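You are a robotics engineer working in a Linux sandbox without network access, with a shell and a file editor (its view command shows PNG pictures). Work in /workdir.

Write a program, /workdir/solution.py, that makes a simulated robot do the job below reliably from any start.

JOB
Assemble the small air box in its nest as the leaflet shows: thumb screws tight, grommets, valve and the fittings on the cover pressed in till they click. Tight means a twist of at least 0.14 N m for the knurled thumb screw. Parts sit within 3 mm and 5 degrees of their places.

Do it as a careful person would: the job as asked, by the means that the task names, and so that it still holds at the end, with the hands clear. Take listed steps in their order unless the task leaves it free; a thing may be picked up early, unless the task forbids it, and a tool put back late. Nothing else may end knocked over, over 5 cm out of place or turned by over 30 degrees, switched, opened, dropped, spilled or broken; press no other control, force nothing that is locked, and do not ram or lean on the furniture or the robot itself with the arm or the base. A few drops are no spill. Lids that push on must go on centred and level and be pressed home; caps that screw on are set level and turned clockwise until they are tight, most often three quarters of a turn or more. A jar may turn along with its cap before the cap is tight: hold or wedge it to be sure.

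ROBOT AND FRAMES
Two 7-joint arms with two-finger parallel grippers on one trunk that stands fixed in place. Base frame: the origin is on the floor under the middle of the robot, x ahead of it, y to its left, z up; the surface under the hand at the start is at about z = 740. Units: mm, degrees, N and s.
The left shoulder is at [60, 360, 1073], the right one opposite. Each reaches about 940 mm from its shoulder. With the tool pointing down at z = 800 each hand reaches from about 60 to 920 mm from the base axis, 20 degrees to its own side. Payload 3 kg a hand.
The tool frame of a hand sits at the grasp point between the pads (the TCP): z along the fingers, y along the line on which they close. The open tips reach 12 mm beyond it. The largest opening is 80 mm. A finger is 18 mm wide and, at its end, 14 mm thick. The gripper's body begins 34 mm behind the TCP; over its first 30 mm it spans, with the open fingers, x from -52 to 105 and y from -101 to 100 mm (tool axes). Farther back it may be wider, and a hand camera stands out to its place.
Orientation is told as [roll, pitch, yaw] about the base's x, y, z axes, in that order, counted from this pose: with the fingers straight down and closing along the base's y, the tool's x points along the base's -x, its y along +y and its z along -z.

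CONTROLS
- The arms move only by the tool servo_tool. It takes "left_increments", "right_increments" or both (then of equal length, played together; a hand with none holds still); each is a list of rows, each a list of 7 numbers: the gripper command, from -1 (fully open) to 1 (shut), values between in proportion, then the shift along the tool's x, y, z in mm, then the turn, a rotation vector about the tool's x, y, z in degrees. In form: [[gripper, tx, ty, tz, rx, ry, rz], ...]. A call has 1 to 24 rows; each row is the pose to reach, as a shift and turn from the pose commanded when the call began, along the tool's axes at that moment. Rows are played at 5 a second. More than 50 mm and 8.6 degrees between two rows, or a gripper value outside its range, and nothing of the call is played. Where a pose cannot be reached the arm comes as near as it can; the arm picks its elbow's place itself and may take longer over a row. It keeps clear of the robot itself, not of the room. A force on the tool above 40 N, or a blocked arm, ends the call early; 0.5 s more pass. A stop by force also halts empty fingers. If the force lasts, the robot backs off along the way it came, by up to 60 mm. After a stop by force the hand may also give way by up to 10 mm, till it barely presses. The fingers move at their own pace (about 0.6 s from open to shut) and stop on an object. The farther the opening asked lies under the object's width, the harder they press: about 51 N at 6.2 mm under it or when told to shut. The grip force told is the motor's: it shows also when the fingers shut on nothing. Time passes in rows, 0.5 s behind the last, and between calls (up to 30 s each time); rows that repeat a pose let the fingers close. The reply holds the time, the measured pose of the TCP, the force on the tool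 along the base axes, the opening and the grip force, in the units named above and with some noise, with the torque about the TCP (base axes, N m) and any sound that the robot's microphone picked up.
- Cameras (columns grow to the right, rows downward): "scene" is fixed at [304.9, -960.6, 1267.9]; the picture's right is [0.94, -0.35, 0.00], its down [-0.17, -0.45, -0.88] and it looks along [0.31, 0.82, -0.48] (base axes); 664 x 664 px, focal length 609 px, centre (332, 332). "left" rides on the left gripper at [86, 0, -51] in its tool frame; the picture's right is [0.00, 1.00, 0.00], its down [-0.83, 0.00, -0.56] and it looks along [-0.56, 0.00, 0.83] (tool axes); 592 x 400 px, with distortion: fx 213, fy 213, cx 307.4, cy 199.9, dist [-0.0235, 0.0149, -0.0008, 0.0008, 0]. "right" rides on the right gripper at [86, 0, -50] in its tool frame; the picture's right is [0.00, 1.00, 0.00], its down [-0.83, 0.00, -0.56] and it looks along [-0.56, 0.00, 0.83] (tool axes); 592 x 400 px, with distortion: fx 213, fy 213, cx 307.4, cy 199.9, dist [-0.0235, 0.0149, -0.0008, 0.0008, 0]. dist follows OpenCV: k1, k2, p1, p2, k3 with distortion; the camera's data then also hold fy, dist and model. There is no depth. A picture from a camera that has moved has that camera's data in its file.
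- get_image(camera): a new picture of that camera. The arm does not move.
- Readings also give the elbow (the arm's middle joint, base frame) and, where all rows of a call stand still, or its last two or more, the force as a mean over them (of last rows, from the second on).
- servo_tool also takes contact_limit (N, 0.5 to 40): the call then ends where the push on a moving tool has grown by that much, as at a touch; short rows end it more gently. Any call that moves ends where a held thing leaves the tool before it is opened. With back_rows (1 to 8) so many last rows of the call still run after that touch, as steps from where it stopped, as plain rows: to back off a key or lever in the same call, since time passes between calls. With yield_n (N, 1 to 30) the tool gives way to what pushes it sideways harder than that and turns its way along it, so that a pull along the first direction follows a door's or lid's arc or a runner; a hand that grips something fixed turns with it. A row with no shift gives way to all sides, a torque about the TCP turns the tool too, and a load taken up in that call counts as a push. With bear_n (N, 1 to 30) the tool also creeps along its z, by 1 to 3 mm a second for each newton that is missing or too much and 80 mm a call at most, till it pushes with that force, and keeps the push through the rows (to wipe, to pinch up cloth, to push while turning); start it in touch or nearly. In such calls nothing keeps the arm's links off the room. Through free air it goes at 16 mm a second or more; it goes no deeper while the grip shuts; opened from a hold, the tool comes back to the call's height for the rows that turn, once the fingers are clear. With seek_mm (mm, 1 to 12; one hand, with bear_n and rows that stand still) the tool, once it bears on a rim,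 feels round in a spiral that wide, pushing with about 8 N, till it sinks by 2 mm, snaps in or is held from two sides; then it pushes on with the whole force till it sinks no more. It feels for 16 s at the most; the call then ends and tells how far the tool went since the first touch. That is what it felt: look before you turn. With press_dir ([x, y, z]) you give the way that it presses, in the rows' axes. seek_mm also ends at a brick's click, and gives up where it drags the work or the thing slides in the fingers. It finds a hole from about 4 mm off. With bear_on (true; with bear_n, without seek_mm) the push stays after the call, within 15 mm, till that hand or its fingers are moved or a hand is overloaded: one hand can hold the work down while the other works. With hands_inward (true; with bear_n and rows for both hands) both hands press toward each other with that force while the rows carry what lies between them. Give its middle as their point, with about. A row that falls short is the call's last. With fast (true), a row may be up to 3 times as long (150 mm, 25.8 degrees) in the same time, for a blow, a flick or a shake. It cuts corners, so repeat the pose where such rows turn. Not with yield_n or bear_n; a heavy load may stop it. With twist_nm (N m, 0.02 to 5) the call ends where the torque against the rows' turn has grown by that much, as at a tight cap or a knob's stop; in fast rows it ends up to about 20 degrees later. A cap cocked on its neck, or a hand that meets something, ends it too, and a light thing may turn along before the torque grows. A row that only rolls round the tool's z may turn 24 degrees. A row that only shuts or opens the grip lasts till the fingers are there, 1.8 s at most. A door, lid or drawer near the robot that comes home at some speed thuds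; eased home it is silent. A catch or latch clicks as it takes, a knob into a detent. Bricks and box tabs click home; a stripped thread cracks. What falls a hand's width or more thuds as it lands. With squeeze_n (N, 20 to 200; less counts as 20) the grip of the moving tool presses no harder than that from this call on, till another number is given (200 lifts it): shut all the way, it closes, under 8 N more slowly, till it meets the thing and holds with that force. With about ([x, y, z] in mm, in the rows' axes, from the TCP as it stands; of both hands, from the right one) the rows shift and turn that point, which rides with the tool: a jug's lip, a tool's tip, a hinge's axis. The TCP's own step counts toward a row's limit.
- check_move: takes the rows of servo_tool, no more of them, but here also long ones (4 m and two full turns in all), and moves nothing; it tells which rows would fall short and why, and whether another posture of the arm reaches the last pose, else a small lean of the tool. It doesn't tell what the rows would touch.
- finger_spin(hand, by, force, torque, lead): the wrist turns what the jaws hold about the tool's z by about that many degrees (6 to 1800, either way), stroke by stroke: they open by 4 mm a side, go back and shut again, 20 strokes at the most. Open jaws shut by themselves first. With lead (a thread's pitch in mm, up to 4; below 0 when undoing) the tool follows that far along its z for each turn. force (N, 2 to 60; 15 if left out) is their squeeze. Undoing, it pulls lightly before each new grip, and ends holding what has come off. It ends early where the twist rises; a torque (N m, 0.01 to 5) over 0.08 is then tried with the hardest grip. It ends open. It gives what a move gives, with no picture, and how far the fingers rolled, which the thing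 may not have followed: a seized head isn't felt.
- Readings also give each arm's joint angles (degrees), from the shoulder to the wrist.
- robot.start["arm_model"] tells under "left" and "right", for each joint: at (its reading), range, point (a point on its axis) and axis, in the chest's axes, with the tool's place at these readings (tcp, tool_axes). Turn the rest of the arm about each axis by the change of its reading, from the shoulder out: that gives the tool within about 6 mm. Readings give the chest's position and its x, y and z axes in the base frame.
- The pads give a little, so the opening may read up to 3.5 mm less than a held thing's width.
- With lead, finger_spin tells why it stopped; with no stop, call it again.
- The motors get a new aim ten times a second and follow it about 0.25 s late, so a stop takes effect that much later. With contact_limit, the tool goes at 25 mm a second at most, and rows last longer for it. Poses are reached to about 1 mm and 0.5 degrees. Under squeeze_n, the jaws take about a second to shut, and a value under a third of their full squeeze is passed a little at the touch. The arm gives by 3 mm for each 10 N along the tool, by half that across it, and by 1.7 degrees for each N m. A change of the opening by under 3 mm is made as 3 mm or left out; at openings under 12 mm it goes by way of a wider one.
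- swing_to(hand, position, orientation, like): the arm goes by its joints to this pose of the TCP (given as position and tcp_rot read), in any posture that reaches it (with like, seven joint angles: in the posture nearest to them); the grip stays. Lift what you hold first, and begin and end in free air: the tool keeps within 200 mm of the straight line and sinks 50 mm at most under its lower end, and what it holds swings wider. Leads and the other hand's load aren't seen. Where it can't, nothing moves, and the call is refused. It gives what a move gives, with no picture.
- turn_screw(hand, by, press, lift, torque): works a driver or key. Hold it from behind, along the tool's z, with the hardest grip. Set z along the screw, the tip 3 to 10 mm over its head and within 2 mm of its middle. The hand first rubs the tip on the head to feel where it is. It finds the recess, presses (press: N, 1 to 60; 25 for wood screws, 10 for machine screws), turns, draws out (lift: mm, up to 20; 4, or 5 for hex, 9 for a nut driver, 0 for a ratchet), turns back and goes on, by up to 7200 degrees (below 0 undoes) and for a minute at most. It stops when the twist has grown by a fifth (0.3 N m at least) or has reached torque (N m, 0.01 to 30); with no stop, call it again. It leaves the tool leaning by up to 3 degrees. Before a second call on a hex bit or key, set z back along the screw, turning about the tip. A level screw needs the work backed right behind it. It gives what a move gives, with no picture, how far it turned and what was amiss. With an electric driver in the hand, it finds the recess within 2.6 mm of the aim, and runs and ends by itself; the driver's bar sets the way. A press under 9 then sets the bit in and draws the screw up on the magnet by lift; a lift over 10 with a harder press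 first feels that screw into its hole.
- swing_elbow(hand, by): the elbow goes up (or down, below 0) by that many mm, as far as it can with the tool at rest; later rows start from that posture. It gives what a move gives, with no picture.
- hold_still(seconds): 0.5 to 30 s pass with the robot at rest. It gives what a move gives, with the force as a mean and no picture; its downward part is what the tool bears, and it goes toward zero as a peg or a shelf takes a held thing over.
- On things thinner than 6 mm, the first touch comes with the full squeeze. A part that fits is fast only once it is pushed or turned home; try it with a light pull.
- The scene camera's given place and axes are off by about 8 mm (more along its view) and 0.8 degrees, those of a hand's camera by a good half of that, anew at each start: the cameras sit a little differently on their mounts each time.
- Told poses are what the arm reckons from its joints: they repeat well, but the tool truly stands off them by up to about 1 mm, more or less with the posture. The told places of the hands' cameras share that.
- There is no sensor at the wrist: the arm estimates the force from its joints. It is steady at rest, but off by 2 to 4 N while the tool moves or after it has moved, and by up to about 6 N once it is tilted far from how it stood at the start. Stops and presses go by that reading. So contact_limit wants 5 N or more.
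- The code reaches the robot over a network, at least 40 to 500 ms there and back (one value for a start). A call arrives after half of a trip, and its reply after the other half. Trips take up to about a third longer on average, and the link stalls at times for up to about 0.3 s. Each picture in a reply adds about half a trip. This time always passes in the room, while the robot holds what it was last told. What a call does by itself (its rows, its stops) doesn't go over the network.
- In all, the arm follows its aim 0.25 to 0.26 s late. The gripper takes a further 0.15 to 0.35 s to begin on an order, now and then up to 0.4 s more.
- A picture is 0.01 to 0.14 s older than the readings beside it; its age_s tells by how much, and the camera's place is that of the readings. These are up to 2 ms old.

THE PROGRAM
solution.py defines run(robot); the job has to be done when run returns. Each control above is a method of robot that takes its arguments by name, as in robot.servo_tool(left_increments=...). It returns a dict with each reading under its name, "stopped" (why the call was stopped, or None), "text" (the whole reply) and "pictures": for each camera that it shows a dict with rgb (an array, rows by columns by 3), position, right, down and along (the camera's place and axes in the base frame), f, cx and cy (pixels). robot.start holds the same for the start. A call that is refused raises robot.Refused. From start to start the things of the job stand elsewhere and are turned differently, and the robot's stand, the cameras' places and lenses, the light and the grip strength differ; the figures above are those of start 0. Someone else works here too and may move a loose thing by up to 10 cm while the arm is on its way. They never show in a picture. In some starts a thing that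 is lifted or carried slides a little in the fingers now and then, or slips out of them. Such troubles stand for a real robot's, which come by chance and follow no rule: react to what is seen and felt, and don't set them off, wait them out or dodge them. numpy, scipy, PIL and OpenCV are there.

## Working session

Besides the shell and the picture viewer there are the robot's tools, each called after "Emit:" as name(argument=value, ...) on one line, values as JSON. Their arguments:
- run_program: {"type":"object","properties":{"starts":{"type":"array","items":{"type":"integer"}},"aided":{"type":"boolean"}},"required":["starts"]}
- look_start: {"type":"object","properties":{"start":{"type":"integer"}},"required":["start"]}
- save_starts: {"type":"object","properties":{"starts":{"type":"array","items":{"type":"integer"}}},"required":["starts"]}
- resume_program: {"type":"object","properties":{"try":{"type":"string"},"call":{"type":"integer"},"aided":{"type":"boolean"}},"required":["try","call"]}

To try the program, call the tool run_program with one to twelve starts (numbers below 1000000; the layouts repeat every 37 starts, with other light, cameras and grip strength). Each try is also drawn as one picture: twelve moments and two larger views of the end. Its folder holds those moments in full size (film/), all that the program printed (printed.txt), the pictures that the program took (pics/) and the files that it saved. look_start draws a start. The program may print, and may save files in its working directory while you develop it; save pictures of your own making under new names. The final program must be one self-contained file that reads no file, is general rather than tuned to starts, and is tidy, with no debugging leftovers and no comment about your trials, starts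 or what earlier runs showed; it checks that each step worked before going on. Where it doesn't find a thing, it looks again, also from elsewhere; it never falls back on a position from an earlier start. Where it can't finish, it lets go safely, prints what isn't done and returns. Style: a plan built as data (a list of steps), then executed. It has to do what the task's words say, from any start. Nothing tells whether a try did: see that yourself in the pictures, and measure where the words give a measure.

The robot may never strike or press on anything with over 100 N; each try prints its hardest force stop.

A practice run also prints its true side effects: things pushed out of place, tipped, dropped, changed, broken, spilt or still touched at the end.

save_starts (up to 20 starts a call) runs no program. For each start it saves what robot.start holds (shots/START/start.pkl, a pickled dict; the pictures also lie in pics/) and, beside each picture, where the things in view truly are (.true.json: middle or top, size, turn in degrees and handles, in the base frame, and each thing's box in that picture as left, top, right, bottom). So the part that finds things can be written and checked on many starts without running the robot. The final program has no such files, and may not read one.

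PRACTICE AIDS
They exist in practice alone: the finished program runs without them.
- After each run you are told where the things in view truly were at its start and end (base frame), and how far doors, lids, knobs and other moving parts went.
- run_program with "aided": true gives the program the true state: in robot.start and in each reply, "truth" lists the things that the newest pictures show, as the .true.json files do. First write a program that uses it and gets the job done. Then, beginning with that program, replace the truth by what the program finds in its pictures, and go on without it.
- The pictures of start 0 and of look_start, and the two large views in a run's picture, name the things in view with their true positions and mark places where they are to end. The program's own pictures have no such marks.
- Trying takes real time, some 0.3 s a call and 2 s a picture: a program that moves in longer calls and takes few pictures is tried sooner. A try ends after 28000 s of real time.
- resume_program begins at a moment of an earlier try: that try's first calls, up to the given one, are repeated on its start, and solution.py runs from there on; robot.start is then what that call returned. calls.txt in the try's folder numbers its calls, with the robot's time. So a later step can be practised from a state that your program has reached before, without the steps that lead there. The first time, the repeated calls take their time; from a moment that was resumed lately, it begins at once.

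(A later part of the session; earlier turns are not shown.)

```bash
cd /workdir; cat runs/055_start165/out.txt; cat exp/j1.py; cat exp/head2.py
```

```text
start [637.4  29.6 851.4] [-0.4 -2.  -1.1] sc 637,30,830t2y150 co 561,99,832t0y-90 ho 
0 rel [0.9 0.7 0. ] [59 ? 144] JOLT pop, pop sc 637,29,824t0y147 co 560,99,832t0y-90 ho  gr 526,218,767t0y-143 594,-19,766t0y100
   grip 20.9 [ 1.  -1.3  0.7] [0 ? 0] thud
   lift [ 0.4 -1.9  0.3] [0 ? 0] sc 637,30,832t1y147 co 560,99,832t0y-90 ho 
1 rel [ 0.5 -0.2 -1. ] [1 ? 0] sc 637,30,824t0y140 co 560,99,832t0y-90 ho  gr 526,218,767t0y-143 594,-18,766t0y100
   grip 20.5 [ 0.3 -1.9  1. ] [0 ? 0]
   lift [-0.4 -1.3 -1.1] [1 ? 1] sc 637,29,832t1y139 co 560,99,832t0y-90 ho 
2 rel [ 0.4 -0.3 -0.7] [0 ? 0] sc 637,29,824t0y139 co 560,99,832t0y-90 ho  gr 526,218,767t0y-143 594,-19,766t0y100
   grip 20.5 [ 0.3 -0.9  0.6] [0 ? 0]
   lift [ 0.6 -0.9 -1.3] [0 ? 0] sc 637,29,833t1y139 co 560,99,832t0y-90 ho 
3 rel [-0.5 -0.2 -0.5] [0 ? 0] sc 637,29,824t0y139 co 560,99,832t0y-90 ho  gr 526,218,767t0y-143 594,-19,766t0y100
   grip 20.5 [ 1.2 -2.4  0.5] [0 ? 0]
   lift [ 1.1 -2.1 -0.3] [1 ? 0] sc 637,29,832t0y138 co 559,99,832t0y-90 ho 
4 rel [ 1.  -0.2 -0.8] [0 ? 0] sc 637,30,824t0y139 co 559,99,832t0y-90 ho  gr 526,218,767t0y-143 594,-18,766t0y100
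   grip 20.5 [-0.1 -3.5  0.2] [0 ? 0]
   lift [-1.8 -2.2  0.3] [0 ? 0] sc 638,29,832t0y139 co 560,99,832t0y-90 ho 
5 rel [-0.8 -0.5 -1.3] [0 ? 0] sc 637,29,824t0y140 co 560,99,832t0y-89 ho  gr 527,217,767t0y-143 594,-19,766t0y100
   grip 20.5 [ 0.1 -2.6  1. ] [0 ? 0]
   lift [ 0.3 -2.1 -0.3] [0 ? 1] sc 637,29,831t1y140 co 559,99,832t0y-89 ho 
6 rel [0.5 0.1 0.1] [0 ? 0] sc 637,30,824t0y139 co 559,99,832t0y-89 ho  gr 526,217,767t0y-143 594,-18,766t0y100
   grip 20.5 [-0.1 -0.6  0.6] [0 ? 0]
   lift [-0.2 -1.3  1.1] [0 ? 1] sc 638,30,833t0y139 co 560,99,832t0y-89 ho 
7 rel [-0.9 -0.4 -1.1] [0 ? 0] sc 637,30,824t0y139 co 559,99,832t0y-89 ho  gr 526,217,767t0y-143 594,-18,766t0y101
   grip 20.5 [ 0.7 -1.4 -0.3] [0 ? 0]
   lift [ 0.7 -2.6  0.3] [0 ? 9] JOLT sc 638,30,831t1y139 co 560,99,832t0y-89 ho 
8 rel [-0.8 -0.3 -1.4] [0 ? 0] sc 637,30,824t0y139 co 559,99,832t0y-89 ho  gr 526,217,767t0y-143 594,-18,766t0y101
   grip 20.5 [-1.1 -2.5  0.9] [0 ? 0]
   lift [-1.6 -1.7  0.1] [0 ? 0] sc 638,29,832t0y139 co 560,99,832t0y-89 ho 
9 rel [-0.4  0.  -1. ] [0 ? 0] sc 637,29,824t0y139 co 560,99,832t0y-90 ho  gr 527,217,767t0y-143 594,-19,766t0y100
   grip 20.5 [-0.8 -2.9 -0.9] [0 ? 0]
   lift [-0.6 -1.2 -0.4] [0 ? 28] JOLT sc 637,30,832t1y139 co 559,99,832t0y-89 ho 
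10 rel [-0.6  0.2 -1.9] [0 ? 0] sc 637,30,824t0y139 co 559,99,832t0y-89 ho  gr 526,217,767t0y-143 594,-18,766t0y101
   grip 20.5 [-0.1 -0.4 -0.6] [0 ? 0]
   lift [-4.3  0.7 -7.4] [0 ? 0] sc 636,30,827t1y138 co 558,99,834t1y-89 ho 
11 rel [ 0.2  0.9 -2. ] [0 ? 0] sc 637,30,824t0y137 co 559,99,832t0y-89 ho  gr 526,218,767t0y-143 594,-18,766t0y101
   grip 20.3 [-5.2  4.8  1. ] [0 ? 0]
   lift [-2.5  2.5 -5.5] [0 ? 0] sc 637,29,824t0y135 co 559,99,832t0y-89 ho 
12 rel [0.4 0.1 0.3] [0 ? 0] sc 637,29,824t0y135 co 559,99,832t0y-89 ho  gr 527,217,767t0y-143 594,-19,766t0y100
   grip 20.3 [-3.1  0.8  1.8] [0 ? 0]
   lift [-4.6  0.6 -7.3] [0 ? 0] sc 637,30,827t1y134 co 559,100,834t1y-89 ho 
13 rel [-0.8  0.  -3.9] [0 ? 0] sc 637,30,824t0y134 co 559,99,832t0y-89 ho  gr 526,218,767t0y-143 595,-18,766t0y101
   grip 20.1 [-3.1  3.7  1.3] [0 ? 0]
   lift [ 2.7  4.1 -0.3] [0 ? 0] sc 637,29,824t0y134 co 559,99,832t0y-89 ho 
def run(robot):
    A,R=begin(robot,'054_start165'); A.asked=0; S=Seis(robot,(560,100)); top=A.pose; rng=np.random.default_rng(0)
    out('start',top[:3,3],A.force,S.where('screw','cover','housing'))
    for k in range(14):
        A.jaws(35); out(k,'rel',(A.pose-top)[:3,3],S(),S.where('screw','cover','housing','grommet'))
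        A.move(raised(top,-5)); Job.grip(A,'screw',21.3); out('   grip',A.opening,A.force,S())
        A.play(between(A.pose,raised(top,3),3)+[raised(top,3)]); out('   lift',A.force,S(),S.where('screw','cover','housing'))
        A.settle(shifted(top,(*rng.normal(0,0.3,2),-1)))
        if S.n>5: break

import pickle,sys,glob
np.set_printoptions(precision=1,suppress=True,linewidth=200)
OUT=open('out.txt','w')
def out(*a): print(*a,file=OUT,flush=True)
def begin(robot,run):
    d=pickle.load(open(sorted(glob.glob(f'/workdir/runs/{run}/state*.pkl'))[0],'rb')); robot.start={**d['start'],**robot.start}
    arms=[Arm(robot,s,set()) for s in ('left','right')]
    for a,m in zip(arms,d['mounts']): a.rig.mount,a.rig.offset=m
    return arms
SOUND=[]
_read=Arm.read
def read(arm,r):
    _read(arm,r); arm.force=np.array(r[arm.side+'_force'])
    if r.get('heard'): SOUND.append(str(r['heard']))
Arm.read=read
class Seis:
    """bush yaws keyed by ear"""
    def __init__(s,robot,H): s.r=robot; s.H=np.array(H); s.y={}; s.n=0; s()
    def __call__(s,cam='scene'):
        p=s.r.get_image(camera=cam); t=p['truth']; t=t['things'] if isinstance(t,dict) else t; s.t=t; d=['?']*3; s.jolt=0
        if p.get('heard'): SOUND.append(str(p['heard']))
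        for x in t:
            if 'bush' in x['name']:
                for k,(a,b) in enumerate(EARS):
                    if np.linalg.norm(np.array(x['centre'])-(s.H[0]+b,s.H[1]-a,771))<5:
                        c=abs((x['yaw']-s.y.get(k,x['yaw'])+180)%360-180); d[k]='%.0f'%c; s.y[k]=x['yaw']; s.jolt=max(s.jolt,c)
        h=' '.join(SOUND); SOUND.clear(); s.pop='pop' in h; s.n+=s.jolt>3 or s.pop
        return f"[{' '.join(d)}]"+(' JOLT' if s.jolt>3 else '')+(' '+h if h else '')
    def where(s,*names): return ' '.join(n[:2]+' '+' '.join("%.0f,%.0f,%.0ft%sy%.0f"%(*x['centre'],x.get('tilt'),x['yaw']) for x in s.t if n in x['name'] and x['centre'][2]>760 and np.linalg.norm(x['centre'][:2]-s.H)<135) for n in names)
```

```bash
cd /workdir; wc -l src/*
```

```text
    91 src/10_geom.py
   150 src/20_shape.py
   105 src/25_parts.py
    96 src/28_hand.py
   252 src/30_view.py
   206 src/40_arm.py
   325 src/50_find.py
   271 src/60_plan.py
   242 src/65_bench.py
   500 src/70_job.py
    76 src/80_run.py
  2314 total
```

```bash
cd /workdir; cat src/40_arm.py src/80_run.py
```

```text
# ---------------------------------------------------------------------- arms

class Chain:
    """An arm with its elbow up. A posture is the forearm's bearing and dip and the three angles of the wrist."""

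    def __init__(self, start, side):
        model = start["arm_model"][side]
        points, axes, tcp = (np.array(model[key]) for key in ("point", "axis", "tcp"))
        self.shoulder = start["chest position"] + points[1] @ start["chest axes"]
        self.upper, self.fore = np.linalg.norm(points[3] - points[[1, 4]], axis=1)
        self.crank = np.degrees(np.arcsin(np.linalg.norm(np.cross(unit(points[4] - points[3]), axes[4]))))
        self.length, self.offset = abs((tcp - points[5]) @ axes[6]), np.linalg.norm(np.cross(tcp - points[5], axes[6]))
        self.side, self.sense = np.sign(self.shoulder[1]), np.sign(axes[6] @ model["tool_axes"][2])
        self.rolls = np.sort(self.sense * np.array(model["range"][6]))

    def solve(self, poses):
        """The postures for tool poses, and about how many degrees each is from a limit (below 0: out of reach)."""
        along = poses[:, :3, 2]
        hub = poses[:, :3, 3] - self.length * along - self.shoulder
        out = unit(hub * (1, 1, 0))
        for _ in range(10):
            wrist = hub - self.offset * out
            span, bearing = np.linalg.norm(wrist, axis=1), np.arctan2(wrist[:, 1], wrist[:, 0])
            corner = np.arccos(np.clip((span ** 2 + self.fore ** 2 - self.upper ** 2) / (2 * span * self.fore), -1, 1))
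            dip = corner - np.arcsin(wrist[:, 2] / span) + np.radians(self.crank)
            forearm = np.c_[np.cos(dip) * np.cos(bearing), np.cos(dip) * np.sin(bearing), -np.sin(dip)]
            out = forearm + out * (self.offset * np.cos(dip) / np.hypot(wrist[:, 0], wrist[:, 1]))[:, None]
            out = unit(out - along * np.sum(out * along, 1, keepdims=True))
        bearing, dip, hinge = np.degrees(bearing), np.degrees(dip), np.cross(out, along)[:, None]
        before, after = (hinge @ turn(Z, bearing) @ turn(Y, 90 + dip))[:, 0], (hinge @ poses[:, :3, :3])[:, 0]
        twist, bend, roll = np.degrees([np.arctan2(-before[:, 0], before[:, 1]),
                                        np.arctan2(np.sum(forearm * out, 1), np.sum(forearm * along, 1)),
                                        np.arctan2(after[:, 0], after[:, 1])])
        roll = (roll - self.rolls.mean() + 180) % 360 + self.rolls.mean() - 180
        room = np.min([roll - self.rolls[0] - 3, self.rolls[1] - 3 - roll, 130 - abs(twist), bend - abs(twist) / 9, 160 - bend,
                       (self.upper + self.fore - 2 - span) / 2, (span - 220) / 2,
                       (self.side * poses[:, 1, 3] + 300) / 4, (self.side * (hub + self.shoulder)[:, 1] + 190) / 4,
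                       90 - 30 * np.linalg.norm(hub - self.offset * out - wrist, axis=1)], axis=0)
        return np.c_[bearing, dip, twist, bend, roll], room

    def leeway(self, poses):
        """The same measure for tool poses together with the way down to them."""
        (low, room), (high, above) = self.solve(poses), self.solve(raised(poses, 60))
        return np.minimum(np.minimum(room, above), 45 - abs(low - high).max(1) / 2)

    def can_follow(self, poses):
        """Whether the arm gets from the first pose through the others, without flipping its wrist."""
        postures, room = self.solve(np.array(poses))
        return room[1:].min() > min(room[0], 0) - 2 and abs(np.diff(postures, axis=0)).max() < 60

    def sweep(self, A, B, via=(), step=45):
        """Poses from A (left out) to B by way of some points, with the wrist's joints turning evenly."""
        (a, b), corners = self.solve(np.array([A, B]))[0], np.array([A[:3, 3], *via, B[:3, 3]])
        marks = np.cumsum([0, *np.linalg.norm(np.diff(corners, axis=0), axis=1)])
        for count in itertools.count(int(marks[-1] / step) + 1):
            t = np.linspace(0, 1, count + 1)
            bearing, dip, twist, bend, roll = (a + (b - a) * t[:, None]).T
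            R = turn(Z, bearing) @ turn(Y, 90 + dip) @ turn(Z, twist) @ turn(Y, bend) @ turn(Z, roll)
            if np.linalg.norm(rotvec(R[1:] @ np.swapaxes(R[:-1], 1, 2)), axis=1).max() < 8 and abs(b - a).max() < 10 * count:
                return list(frame(np.column_stack([np.interp(t * marks[-1], marks, c) for c in corners.T]), R)[1:])


def between(A, B, mm=45.0, degrees=8.0):
    """Poses from A (left out) to B along the straight way."""
    distance, turned = gap(A, B)
    t = np.linspace(0, 1, int(np.ceil(max(distance / mm, turned / degrees, 1))) + 1)[1:, None]
    way = Rotation.from_rotvec(rotvec(A[:3, :3].T @ B[:3, :3]) * t, degrees=True).as_matrix()
    return list(frame(A[:3, 3] + (B[:3, 3] - A[:3, 3]) * t, A[:3, :3] @ way))


class Setback(Exception):
    """Something did not go as planned."""


class Lost(Setback):
    """A part is no longer in the hand."""


class DeadEnd(Setback):
    """Trying again would not help."""


CLICKS = {"snap", "click"}


class Arm:
    """An arm and its hand. What the hand holds is a thing whose pose is in the tool frame."""

    def __init__(self, robot, side, heard):
        self.robot, self.side, self.heard = robot, side, heard
        self.chain, self.rig = Chain(robot.start, side), Rig()
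        self.held, self.width, self.gripped = None, 0.0, 0.0     # also how wide it is there, and the opening that held it
        self.home = frame((360, self.chain.side * 470, 1010), DOWN)
        self.read(robot.start)
        self.asked, self.first_joints = self.opening, self.joints

    @property
    def pose(self):
        return shifted(self.told, self.rig.offset)

    @property
    def parked(self):
        return gap(self.pose, self.home)[0] < 20

    @property
    def holding(self):
        return self.grip_force > 2 and self.opening > self.gripped - 3

    def read(self, reply):
        rpy = Rotation.from_euler("xyz", reply[self.side + "_tcp_rot"], degrees=True)
        self.told = frame(reply[self.side + "_position"], rpy.as_matrix() @ DOWN)
        self.opening, self.grip_force, self.torque, self.elbow, self.joints = (
            reply[self.side + key] for key in ("_gripper_width", "_finger_force", "_ft_torque", "_elbow", "_joint angles"))
        self.trouble = reply.get("stopped") or next((key for key in reply if "out of reach" in key), "")
        self.heard |= {word for word in CLICKS | {"pop"} if word in str(reply.get("heard"))}
        self.reply = reply

    def rows(self, poses):
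        steps = inverse(self.pose) @ np.array(poses)
        rows = np.c_[np.full(len(steps), 1 - self.asked / 40), steps[:, :3, 3], rotvec(steps[:, :3, :3])]
        return {self.side + "_increments": rows.tolist()}

    def play(self, poses, opening=None, **options):
        """Runs through the poses. False if the arm was stopped or fell short."""
        self.asked = self.asked if opening is None else float(np.clip(opening, 0, 80))
        for first in range(0, len(poses), 24):
            self.read(self.robot.servo_tool(**self.rows(poses[first:first + 24]), **options))
            if self.trouble:
                return False
        return True

    def follow(self, poses, opening=None):
        """Runs through poses in free air and comes to rest at the last. It goes on if the load has only slid."""
        for _ in range(3):
            arrived = self.play(poses + poses[-1:], opening)
            if self.held and not self.holding:
                raise Lost(f"the {self.held.kind} has slipped from the hand")
            if arrived:
                return
            if "left the tool" not in self.trouble:
                break
            here = np.argmin([sum(gap(self.pose, pose)) for pose in poses])
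            poses = between(self.pose, poses[here], 30) + poses[here + 1:]
        raise Setback(f"the {self.side} arm stopped: {self.trouble}")

    def move(self, pose, opening=None, speed=150.0):
        self.follow(between(self.pose, pose, speed / 5), opening)

    def settle(self, pose):
        """Goes to a pose close by and takes out what the move leaves over."""
        for _ in range(3):
            if gap(self.pose, pose)[0] > 0.3:
                self.move(pose)

    def feel(self, pose, speed=11.0):
        """Goes slowly to a pose below, or till the hand touches something. Tells by how much it stays too high."""
        self.play(between(self.pose, pose, speed / 5) + [pose], contact_limit=6)
        return self.pose[2, 3] - pose[2, 3]

    def bear(self, force, rows=6, **options):
        """Pushes straight down with a force. The arm gives twice as much along the tool as across."""
        self.play([self.pose] * rows, bear_n=force, press_dir=unit(-self.pose[2, :3] * (1, 1, 2)).tolist(), **options)

    def spin(self, degrees):
        """Runs a screw in with the fingers. True if it has come to a stop."""
        self.read(self.robot.finger_spin(hand=self.side, by=degrees, force=15, torque=0.18, lead=0.8))
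        self.asked = self.opening
        return "twist" in self.trouble

    def roll_to(self, reading):
        """Rolls the hand till its last joint is back at a reading."""
        rolls = np.linspace(0, self.chain.sense * (reading - self.joints[6]), int(abs(reading - self.joints[6]) / 16) + 2)
        self.follow([self.pose @ flat(0, 0, 0, roll) for roll in rolls[1:]])

    def raise_elbow(self):
        """The elbow strays sideways over many moves. This brings it back up, with the tool at rest."""
        aside = turn(Z, self.chain.solve(self.pose[None])[0][0, 0]) @ Y
        for _ in range(2):
            if abs((self.elbow - self.chain.shoulder) @ aside) > 45:
                self.read(self.robot.swing_elbow(hand=self.side, by=300))

    def unwind(self):
        """Rises as far as it can, and swings home into the kind of posture that it began with."""
        for _ in range(int((self.home[2, 3] - self.pose[2, 3]) / 45)):
            self.play([raised(self.pose, 45)])
        self.read(self.robot.swing_to(hand=self.side, position=self.home[:3, 3].tolist(), orientation=[0, 0, 0],
                                      like=self.first_joints))

    def jaws(self, opening, **options):
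        self.play([self.pose], opening, **options)

    def squash(self, width):
        """Closes the jaws on a soft part: enough to hold it, but not so far that it is squeezed out. True if that worked."""
        opening = 0.6 * width + 2.5
        for _ in range(3):
            calm = all([self.play([self.pose], opening, squeeze_n=30) for _ in range(2)]) and self.opening > 0.68 * width
            if calm and self.grip_force > 3.8:
                return self.opening < width + 2.5
            opening += -1.2 if calm else 1.2
            self.jaws(width + 5)
        return False

    def look(self):
        picture = self.robot.get_image(camera=self.side)["pictures"][self.side]
        return View(picture, self.rig, self.told, self.opening)

# ------------------------------------------------------------------- the plan

@dataclass(frozen=True, eq=False)
class Step:
    action: object
    seat: Seat = None

    def __str__(self):
        return self.action.__name__.replace("_", " ") + (f" ({self.seat.kind})" if self.seat else "")


def steps(seats, *actions):
    return [Step(action, seat) for seat in seats for action in actions]


GROMMETS = [Seat("grommet", "housing", flat(*ear, 17), entry=7.8, let_go=3, push=30, rest=1.5) for ear in EARS]
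BUSHES = [Seat("bush", "housing", flat(*ear, 18.5), entry=16.9, let_go=7) for ear in EARS]
BAFFLE = Seat("baffle", "housing", flat(-18, 0, 11), entry=22.3, let_go=2.5)
VALVE = Seat("valve", "housing", flat(*VALVE_BOSS, 12), entry=7.3, let_go=1, push=30, rest=5.1)
GRID = Seat("grid", "housing", flat(0, 0, 33.7), entry=28.3, let_go=3)
FILTER = Seat("filter", "housing", flat(0, 0, 44), entry=18, let_go=3)
COVER = Seat("cover", "housing", flat(0, 0, 63.1), entry=4.5, let_go=2.2)
SCREWS = [Seat("screw", "cover", flat(*LUGS[k], -0.6), entry=10.6, let_go=5.5) for k in (0, 3, 1, 2)]
FITTINGS = [Seat("bung", "cover", flat(*BUNG_BOSS, 24), entry=7.5, let_go=2, push=30, rest=5.6),
            Seat("elbow", "cover", flat(*ELBOW_BOSS, 24, 180), entry=7.5, let_go=2, push=30, rest=5.6),
            Seat("sensor", "cover", flat(*SENSOR_BOSS, 25.1, -90), entry=6.6, let_go=2, push=30, rest=4.5),
            Seat("straightener", "cover", flat(*TUBE, 43.9), entry=13.7, let_go=2, push=8),
            Seat("cap", "cover", flat(*TUBE, 48.1), entry=9.5, let_go=2, push=30, rest=1.3)]

PLAN = [
    Step(Job.survey),
    *steps(GROMMETS, Job.fit_part, Job.press),
    *steps(BUSHES, Job.fit_part),
    *steps([BAFFLE], Job.fit_part),
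    *steps(BUSHES, Job.inspect),
    *steps([VALVE], Job.fit_part, Job.press),
    *steps(BUSHES, Job.inspect),
    *steps([GRID, FILTER, COVER], Job.fit_part),
    *steps(SCREWS, Job.locate_base, Job.fit_part, Job.start_screw),
    *steps(SCREWS, Job.tighten),
    *steps(FITTINGS, Job.fit_part, Job.press),
    *steps(BUSHES, Job.inspect),
    Step(Job.hands_clear),
]
ATTEMPTS = 10


def attempt(job, step):
    """Carries out a step, or else recovers from the setback. After a pop, all that was pressed in is pressed again."""
    troubles = (Setback, job.arms[0].robot.Refused)
    try:
        step.action(job, *[step.seat] * bool(step.seat))
        job.done.add(step)
    except troubles as setback:
        print(f"{step}: {setback}")
        job.tries[step] += ATTEMPTS if isinstance(setback, DeadEnd) else 1
        with contextlib.suppress(*troubles):
            job.recover()
            if job.tries[step] in (3, 6) and step.action is Job.fit_part:
                job.review()
    if "pop" in job.heard and job.faults["pop"] < ATTEMPTS:
        job.heard.clear()
        job.faults["pop"] += 1
        job.done -= {other for other in job.done if other.action is Job.press}


def run(robot):
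    job = Job(robot, Counter(step.seat.kind for step in PLAN if step.action is Job.fit_part))
    while (to_do := [step for step in PLAN if step not in job.done]) and job.tries[to_do[0]] < ATTEMPTS:
        attempt(job, to_do[0])
    if to_do:
        attempt(job, PLAN[-1])
        print("Not done:", ", ".join(str(step) for step in PLAN if step not in job.done))
    else:
        print("The air box is assembled.")
```

```bash
cd /workdir; sed -n 1,260p src/70_job.py
```

```text
# -------------------------------------------------------------------- the job

@dataclass(frozen=True, eq=False)
class Seat:
    """Where a part goes, in the frame of its base. Heights count from there."""
    kind: str
    base: str
    pose: np.ndarray
    entry: float            # the height at which the part meets the rim of its place
    let_go: float           # the height at which the jaws may open
    push: float = 0         # the force with which it is pushed home
    rest: float = 0         # for parts that click in: the height at which they lie before that

    def lines_up(self, other):
        return self.base == other.base and np.allclose(self.pose[:2, 3], other.pose[:2, 3])


def ring(radius, *angles):
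    return [radius * turn(Z, a + b) @ X for a in angles for b in (0, 180)]


SCREW_HEAD = 21.3
# The offsets from its aim at which a part is tried in its place, in rounds with a new look before each.
PECKS = ([0 * X] + ring(1.1, 0, 60, 120), [0 * X] + ring(1.9, 30, 90, 150), ring(0.7, 90) + ring(2.2, 0, 60, 120))


class Job(Bench):
    """Picks parts up and fits them."""

    def __init__(self, robot, wanted):
        super().__init__(robot, wanted)
        self.done, self.pressed, self.tries, self.random = set(), set(), Counter(), np.random.default_rng(0)
        self.sore, self.faults = [], Counter()      # tool poses that have failed, and how often each seat or thing has

    def seated(self, seat, above=0.0):
        return Thing(seat.kind, SHAPES[seat.kind], raised(self.the(seat.base).pose @ seat.pose, above))

    def target(self, seat, arms, choice=None, thing=None):
        end = site(self.seated(seat, seat.let_go), arms, self.relief(thing), self.sore, choice)
        end.seat = seat
        return end

    def table_sites(self, kind, arms, choice=None, as_it_is=None):
        """Sites on the bare table where a part can be set down."""
        (x, y), relief = self.the("housing").pose[:2, 3], self.relief()
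        box, rounds = ((x - 240, x + 200, y - 600, y + 600), 2) if HANDLING[kind].large else ((x - 200, x + 100, y - 450, y + 450), 1)
        return [site(thing, arms, relief, self.sore, choice, HANDLING[kind].rights, price)
                for spot in free_spots(kind, self.arms, relief, box, rounds)
                for thing, price in resting(kind, spot, as_it_is) if relief.at(thing.skin, 10).max() == TABLE]

    def stops(self, kind):
        """Pairs of sites for setting a part down and taking it up again: on the table, or in a free hole of the trays."""
        relief = self.relief()
        stops = [(down, site(down.thing, self.arms, relief, self.sore)) for down in self.table_sites(kind, self.arms)]
        for hole, yaw in itertools.product(HANDLING[kind].holes, range(0, 360, 30)):
            seat = Seat(kind, "nest", flat(*hole, yaw), 8, 2)
            thing = self.seated(seat)
            if relief.at(thing.middle, 26) < thing.pose[2, 3] + seat.entry + 3 and not self.the("nest").shape.blocks(
                    place(seat.pose, thing.shape.skin), 1).any():
                stop = site(thing, self.arms, relief, self.sore)
                stop.seat = seat
                stops.append((stop, stop))
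        return stops

    def way(self, thing, seat, toll=2.0):
        """The moves that take a part to its seat. Without a seat, or from a tight spot, the one that takes it into the open."""
        rolls = HANDLING[thing.kind].rolls if thing.pose[2, 3] < TABLE + 1.2 and tilt(thing.pose) < 8 else (0,)
        start, lying = [site(thing, self.arms, self.relief(), self.sore, rolls=rolls)], thing.pose[:3, :3]
        ends = [self.target(seat, self.arms, None, thing)] if seat else self.table_sites(thing.kind, self.arms)
        way = cheapest_way(start, ends)
        if seat and not (way and way[0].price < 3 + toll):
            way = cheapest_way(start, ends, self.stops(thing.kind), toll)
        if tilt(thing.pose) > 150 and thing.kind in ("bush", "screw"):      # it stands on its head, and is let go so that it topples
            lying = turn(X, 118)
            way = way or cheapest_way(start, self.table_sites(thing.kind, self.arms, None, lying))
        effort = way[0].effort if way else np.inf
        if effort > 5.5 and thing.shape.radius < 50:
            tight = pinch(thing, self.arms, self.relief(thing), self.sore, self.random)
            if tight.prices.min() + 2.5 < effort:
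                return cheapest_way([tight], self.table_sites(thing.kind, self.arms, tight.grasps, lying)) or way
        return way

    def choose(self, seat):
        """The part that is easiest to take to a seat, and an arm for it."""
        def price(move):
            thing = move.start.thing
            return min(move.price, move.start.prices.min() + 6, 99) - 3 * thing.score + 5 * self.caged(thing)

        relief, end = self.relief(), self.target(seat, self.arms)
        move = min((Move(site(thing, self.arms, relief, self.sore), end) for thing in self.loose(seat.kind)), key=price)
        return move.start.thing, self.arms[move.arm] if move.price < np.inf else self.nearer_arm(move.start.thing.middle)

    def find(self, seat):
        """The part for a seat, seen from close by. One in doubt is taken only if the whole bench shows no better."""
        for _ in range(2):
            for _ in itertools.chain([None], self.search(seat.kind)):
                while self.loose(seat.kind):
                    thing, arm = self.choose(seat)
                    if self.examine(arm, thing) and not self.uncage(thing):
                        return thing
            self.refuted.clear()
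            self.obscure.add(seat.kind)
        raise DeadEnd(f"no {seat.kind} is to be seen")

    @staticmethod
    def grip(arm, kind, width):
        """Closes the jaws on a part, on a hard one by stages so as not to jolt it. False if it isn't about that wide."""
        handling = HANDLING[kind]
        if handling.soft:
            return arm.squash(width)
        for opening in (width + 3.2, width - 0.2):
            if 12 < opening < arm.asked - 3:
                arm.jaws(opening, squeeze_n=handling.squeeze)
        arm.jaws(0, squeeze_n=handling.squeeze)
        return arm.grip_force > 3.5 and width - 4.5 < arm.opening < width + 2.5

    def take(self, move):
        """Grips a part and lifts it."""
        arm, thing = self.arms[move.arm], move.start.thing
        self.travel(arm, raised(move.take, 35), move.opening)
        seen = fit(thing, [arm.look()], self.beside(thing), (5, 3, 2, 1.5), SLIDING, thing)
        self.sore.append(move.take)
        if seen.score < 0.15:
            self.faults[thing] += 1
            if self.faults[thing] > 1:
                self.refute(thing)
            raise Setback(f"the {thing.kind} is not where it was")
        tool = shifted(move.take, 0.75 * (seen.middle - thing.middle))
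        arm.settle(raised(tool, 28))
        if arm.feel(tool) > 2:
            raise Setback(f"the hand met something on its way to the {thing.kind}")
        as_planned = self.grip(arm, thing.kind, move.width)
        if not (as_planned or move.start.pinched and arm.opening > 3 and arm.grip_force > 3.5):
            arm.jaws(move.opening)
            raise Setback(f"the jaws did not close on the {thing.kind} as planned")
        self.things.remove(thing)
        arm.held = thing.at(shifted(inverse(move.grasp), (tool - arm.pose)[2, 3] * arm.pose[2, :3]))
        arm.width, arm.gripped = move.width if as_planned else arm.opening + 1, arm.opening
        self.heard -= CLICKS
        arm.move(raised(arm.pose, 35), speed=70)
        self.check_load(arm, arm.look())
        self.sore.pop()
        return arm

    def check_load(self, arm, view):
        """Measures how the held part lies between the jaws."""
        held = arm.held
        slides = [held.pose] + [shifted(held.pose, d * way) for d in (-3, 3, 7) for way in (Z, -arm.pose[2, :3])] \
            + [twisted(held.pose, turn(Y, a), 7 * Z) for a in (-14, 14)]
        squashes = [1] + [(arm.opening + 1) / arm.width] * bool(8 < arm.opening < arm.width - 2.5)
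        fits = [fit(held.at(T), [view.from_tool(squash)], (), (4, 3, 2, 1.5), IN_JAWS, held.at(T))
                for T in slides for squash in squashes]
        best = max(fits, key=lambda t: t.score * (1.2 if t in fits[:len(squashes)] else 1))
        if not arm.holding or arm.gripped < 3 and best.score < 0.2:
            raise Lost(f"the {held.kind} is not in the hand")
        arm.held = best if best.score > 0.2 else held

    @staticmethod
    def grasp(arm):
        """The choice of grasps of a loaded hand: the one it has, and dearer ones close to it for borderline cases."""
        near = [np.eye(4)] + [twisted(frame(-1.2 * Z), turn(Y, lean), 8 * Z) for lean in (0, -4, 4)]
        return inverse(arm.held.pose) @ near, np.full(4, arm.width), np.array([0, 12, 13, 13])

    def release(self, arm, opening):
        thing, arm.held = arm.held.at(arm.pose @ arm.held.pose), None
        self.things.append(thing)
        arm.jaws(opening)
        arm.move(raised(arm.pose, 25), speed=70)
        return thing

    def set_down(self, arm, end=None):
        """Sets the held part on the table: at a planned site if that will do, else at the easiest."""
        kind, choice = arm.held.kind, self.grasp(arm)
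        sites = [site(end.thing, [arm], self.relief(), self.sore, choice, HANDLING[kind].rights)] if end else []
        if not sites or sites[0].prices.min() > 8:
            sites += self.table_sites(kind, [arm], choice, (arm.pose @ arm.held.pose)[:3, :3])
        best = min((Move(s, s) for s in sites), key=lambda move: move.price, default=None)
        if not best or best.price == np.inf:
            raise Setback(f"there is no place for the {kind}")
        self.sore.append(best.give)
        self.travel(arm, raised(best.give, 14))
        arm.feel(raised(best.give, -2))
        self.sore.pop()
        return self.release(arm, best.opening)

    def insert(self, arm, seat, base=None):
        """Puts the held part into its place and lets it go. The base is looked at from there, unless it is given."""
        known, hover, hidden = self.the(seat.base), seat.entry + 14, bool(base)
        target = self.target(seat, [arm], self.grasp(arm))
        move = Move(target, target)
        if move.price == np.inf:
            raise Setback(f"the {seat.kind} can't be fitted with this grasp")
        base, home = base or known, inverse(known.pose) @ raised(move.give, -seat.let_go) @ inverse(move.grasp)
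        shallow = seat.rest > seat.entry - 4        # its height doesn't tell whether it is in: that has to be felt for

        def tool(above, aside=0 * X):
            return shifted(base.pose @ home @ inverse(arm.held.pose), above * Z + turn(Z, heading(move.give)) @ aside)

        def high():
            return arm.pose[2, 3] - tool(0)[2, 3]

        def sinks(**options):
            touch = high()
            arm.bear(18, 4, **options)
            return high() < min(touch - 1.5, seat.entry + 1)

        def goes_in(aside):
            arm.settle(tool(high(), aside))
            arm.feel(tool(seat.let_go - 1.5, aside), 6 if seat.kind in LARGE else 11)
            if high() < min(seat.let_go + 2, seat.entry - 2) or shallow and (sinks() or sinks(seek_mm=3)):
                if seat.kind == "screw":        # it draws the cover into line with the housing
                    off = ((self.the("housing").pose - known.pose) @ seat.pose)[:3, 3] * (1, 1, 0)
                    arm.settle(shifted(tool(high(), aside), off))
                    known.pose = shifted(known.pose, off)
                return True
            arm.move(raised(arm.pose, max(seat.entry + 3 - high(), 3)))
            return False

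        self.travel(arm, tool(hover))
        for pecks in PECKS:
            for _ in range(3):
                view = arm.look()
                self.check_load(arm, view)
                base = base if hidden else self.sighted(known, [view])
                miss = gap(arm.pose, tool(hover))
                arm.settle(tool(hover))
                if miss[0] < 1.5 and miss[1] < 2:
                    break
            arm.feel(tool(seat.entry + 3))
            if any(map(goes_in, [0 * X] if shallow else pecks)) and not (seat.kind == "screw" and self.has_slid(arm)):
                return self.release(arm, move.opening)
            arm.move(raised(arm.pose, hover - high()), speed=70)
        self.sore.append(tool(seat.let_go))
        raise Setback(f"the {seat.kind} does not go in")

    def has_slid(self, arm):
        """Whether the held part has given way between the jaws."""
        before = arm.held
        self.check_load(arm, arm.look())
        moved = gap(before.pose, arm.held.pose)[0] > 3.5 or angle(before.pose[:3, 2], arm.held.pose[:3, 2]) > 8
        return moved and arm.held.score > 0.35

    def locate(self, thing, seat):
        """Looks how a part lies on its base. False if it is off its seat."""
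        arm = next((arm for arm in self.arms if not arm.parked), self.nearer_arm(thing.middle))
        views = self.look_round(arm, thing.skin[::len(thing.skin) // 30], (140, 180, 230), 3, self.relief(thing))
        base, seen = self.the(seat.base), fit(thing, views, self.beside(thing))
        if seen.score < 0.2:
            raise Setback(f"the {thing.kind} is not in its place")
        thing.pose = base.pose @ inverse(self.sighted(base, views).pose) @ seen.pose
        if not self.lies_in(thing, seat):
            return False
        thing.pose = flat(*thing.pose[:2, 3], self.seated(seat).pose[2, 3], heading(thing.pose))
        return True

    def locate_base(self, seat):
        self.locate(*next((thing, its) for its, thing in self.fitted.items() if its.kind == seat.base))

    def lies_in(self, thing, seat):
```

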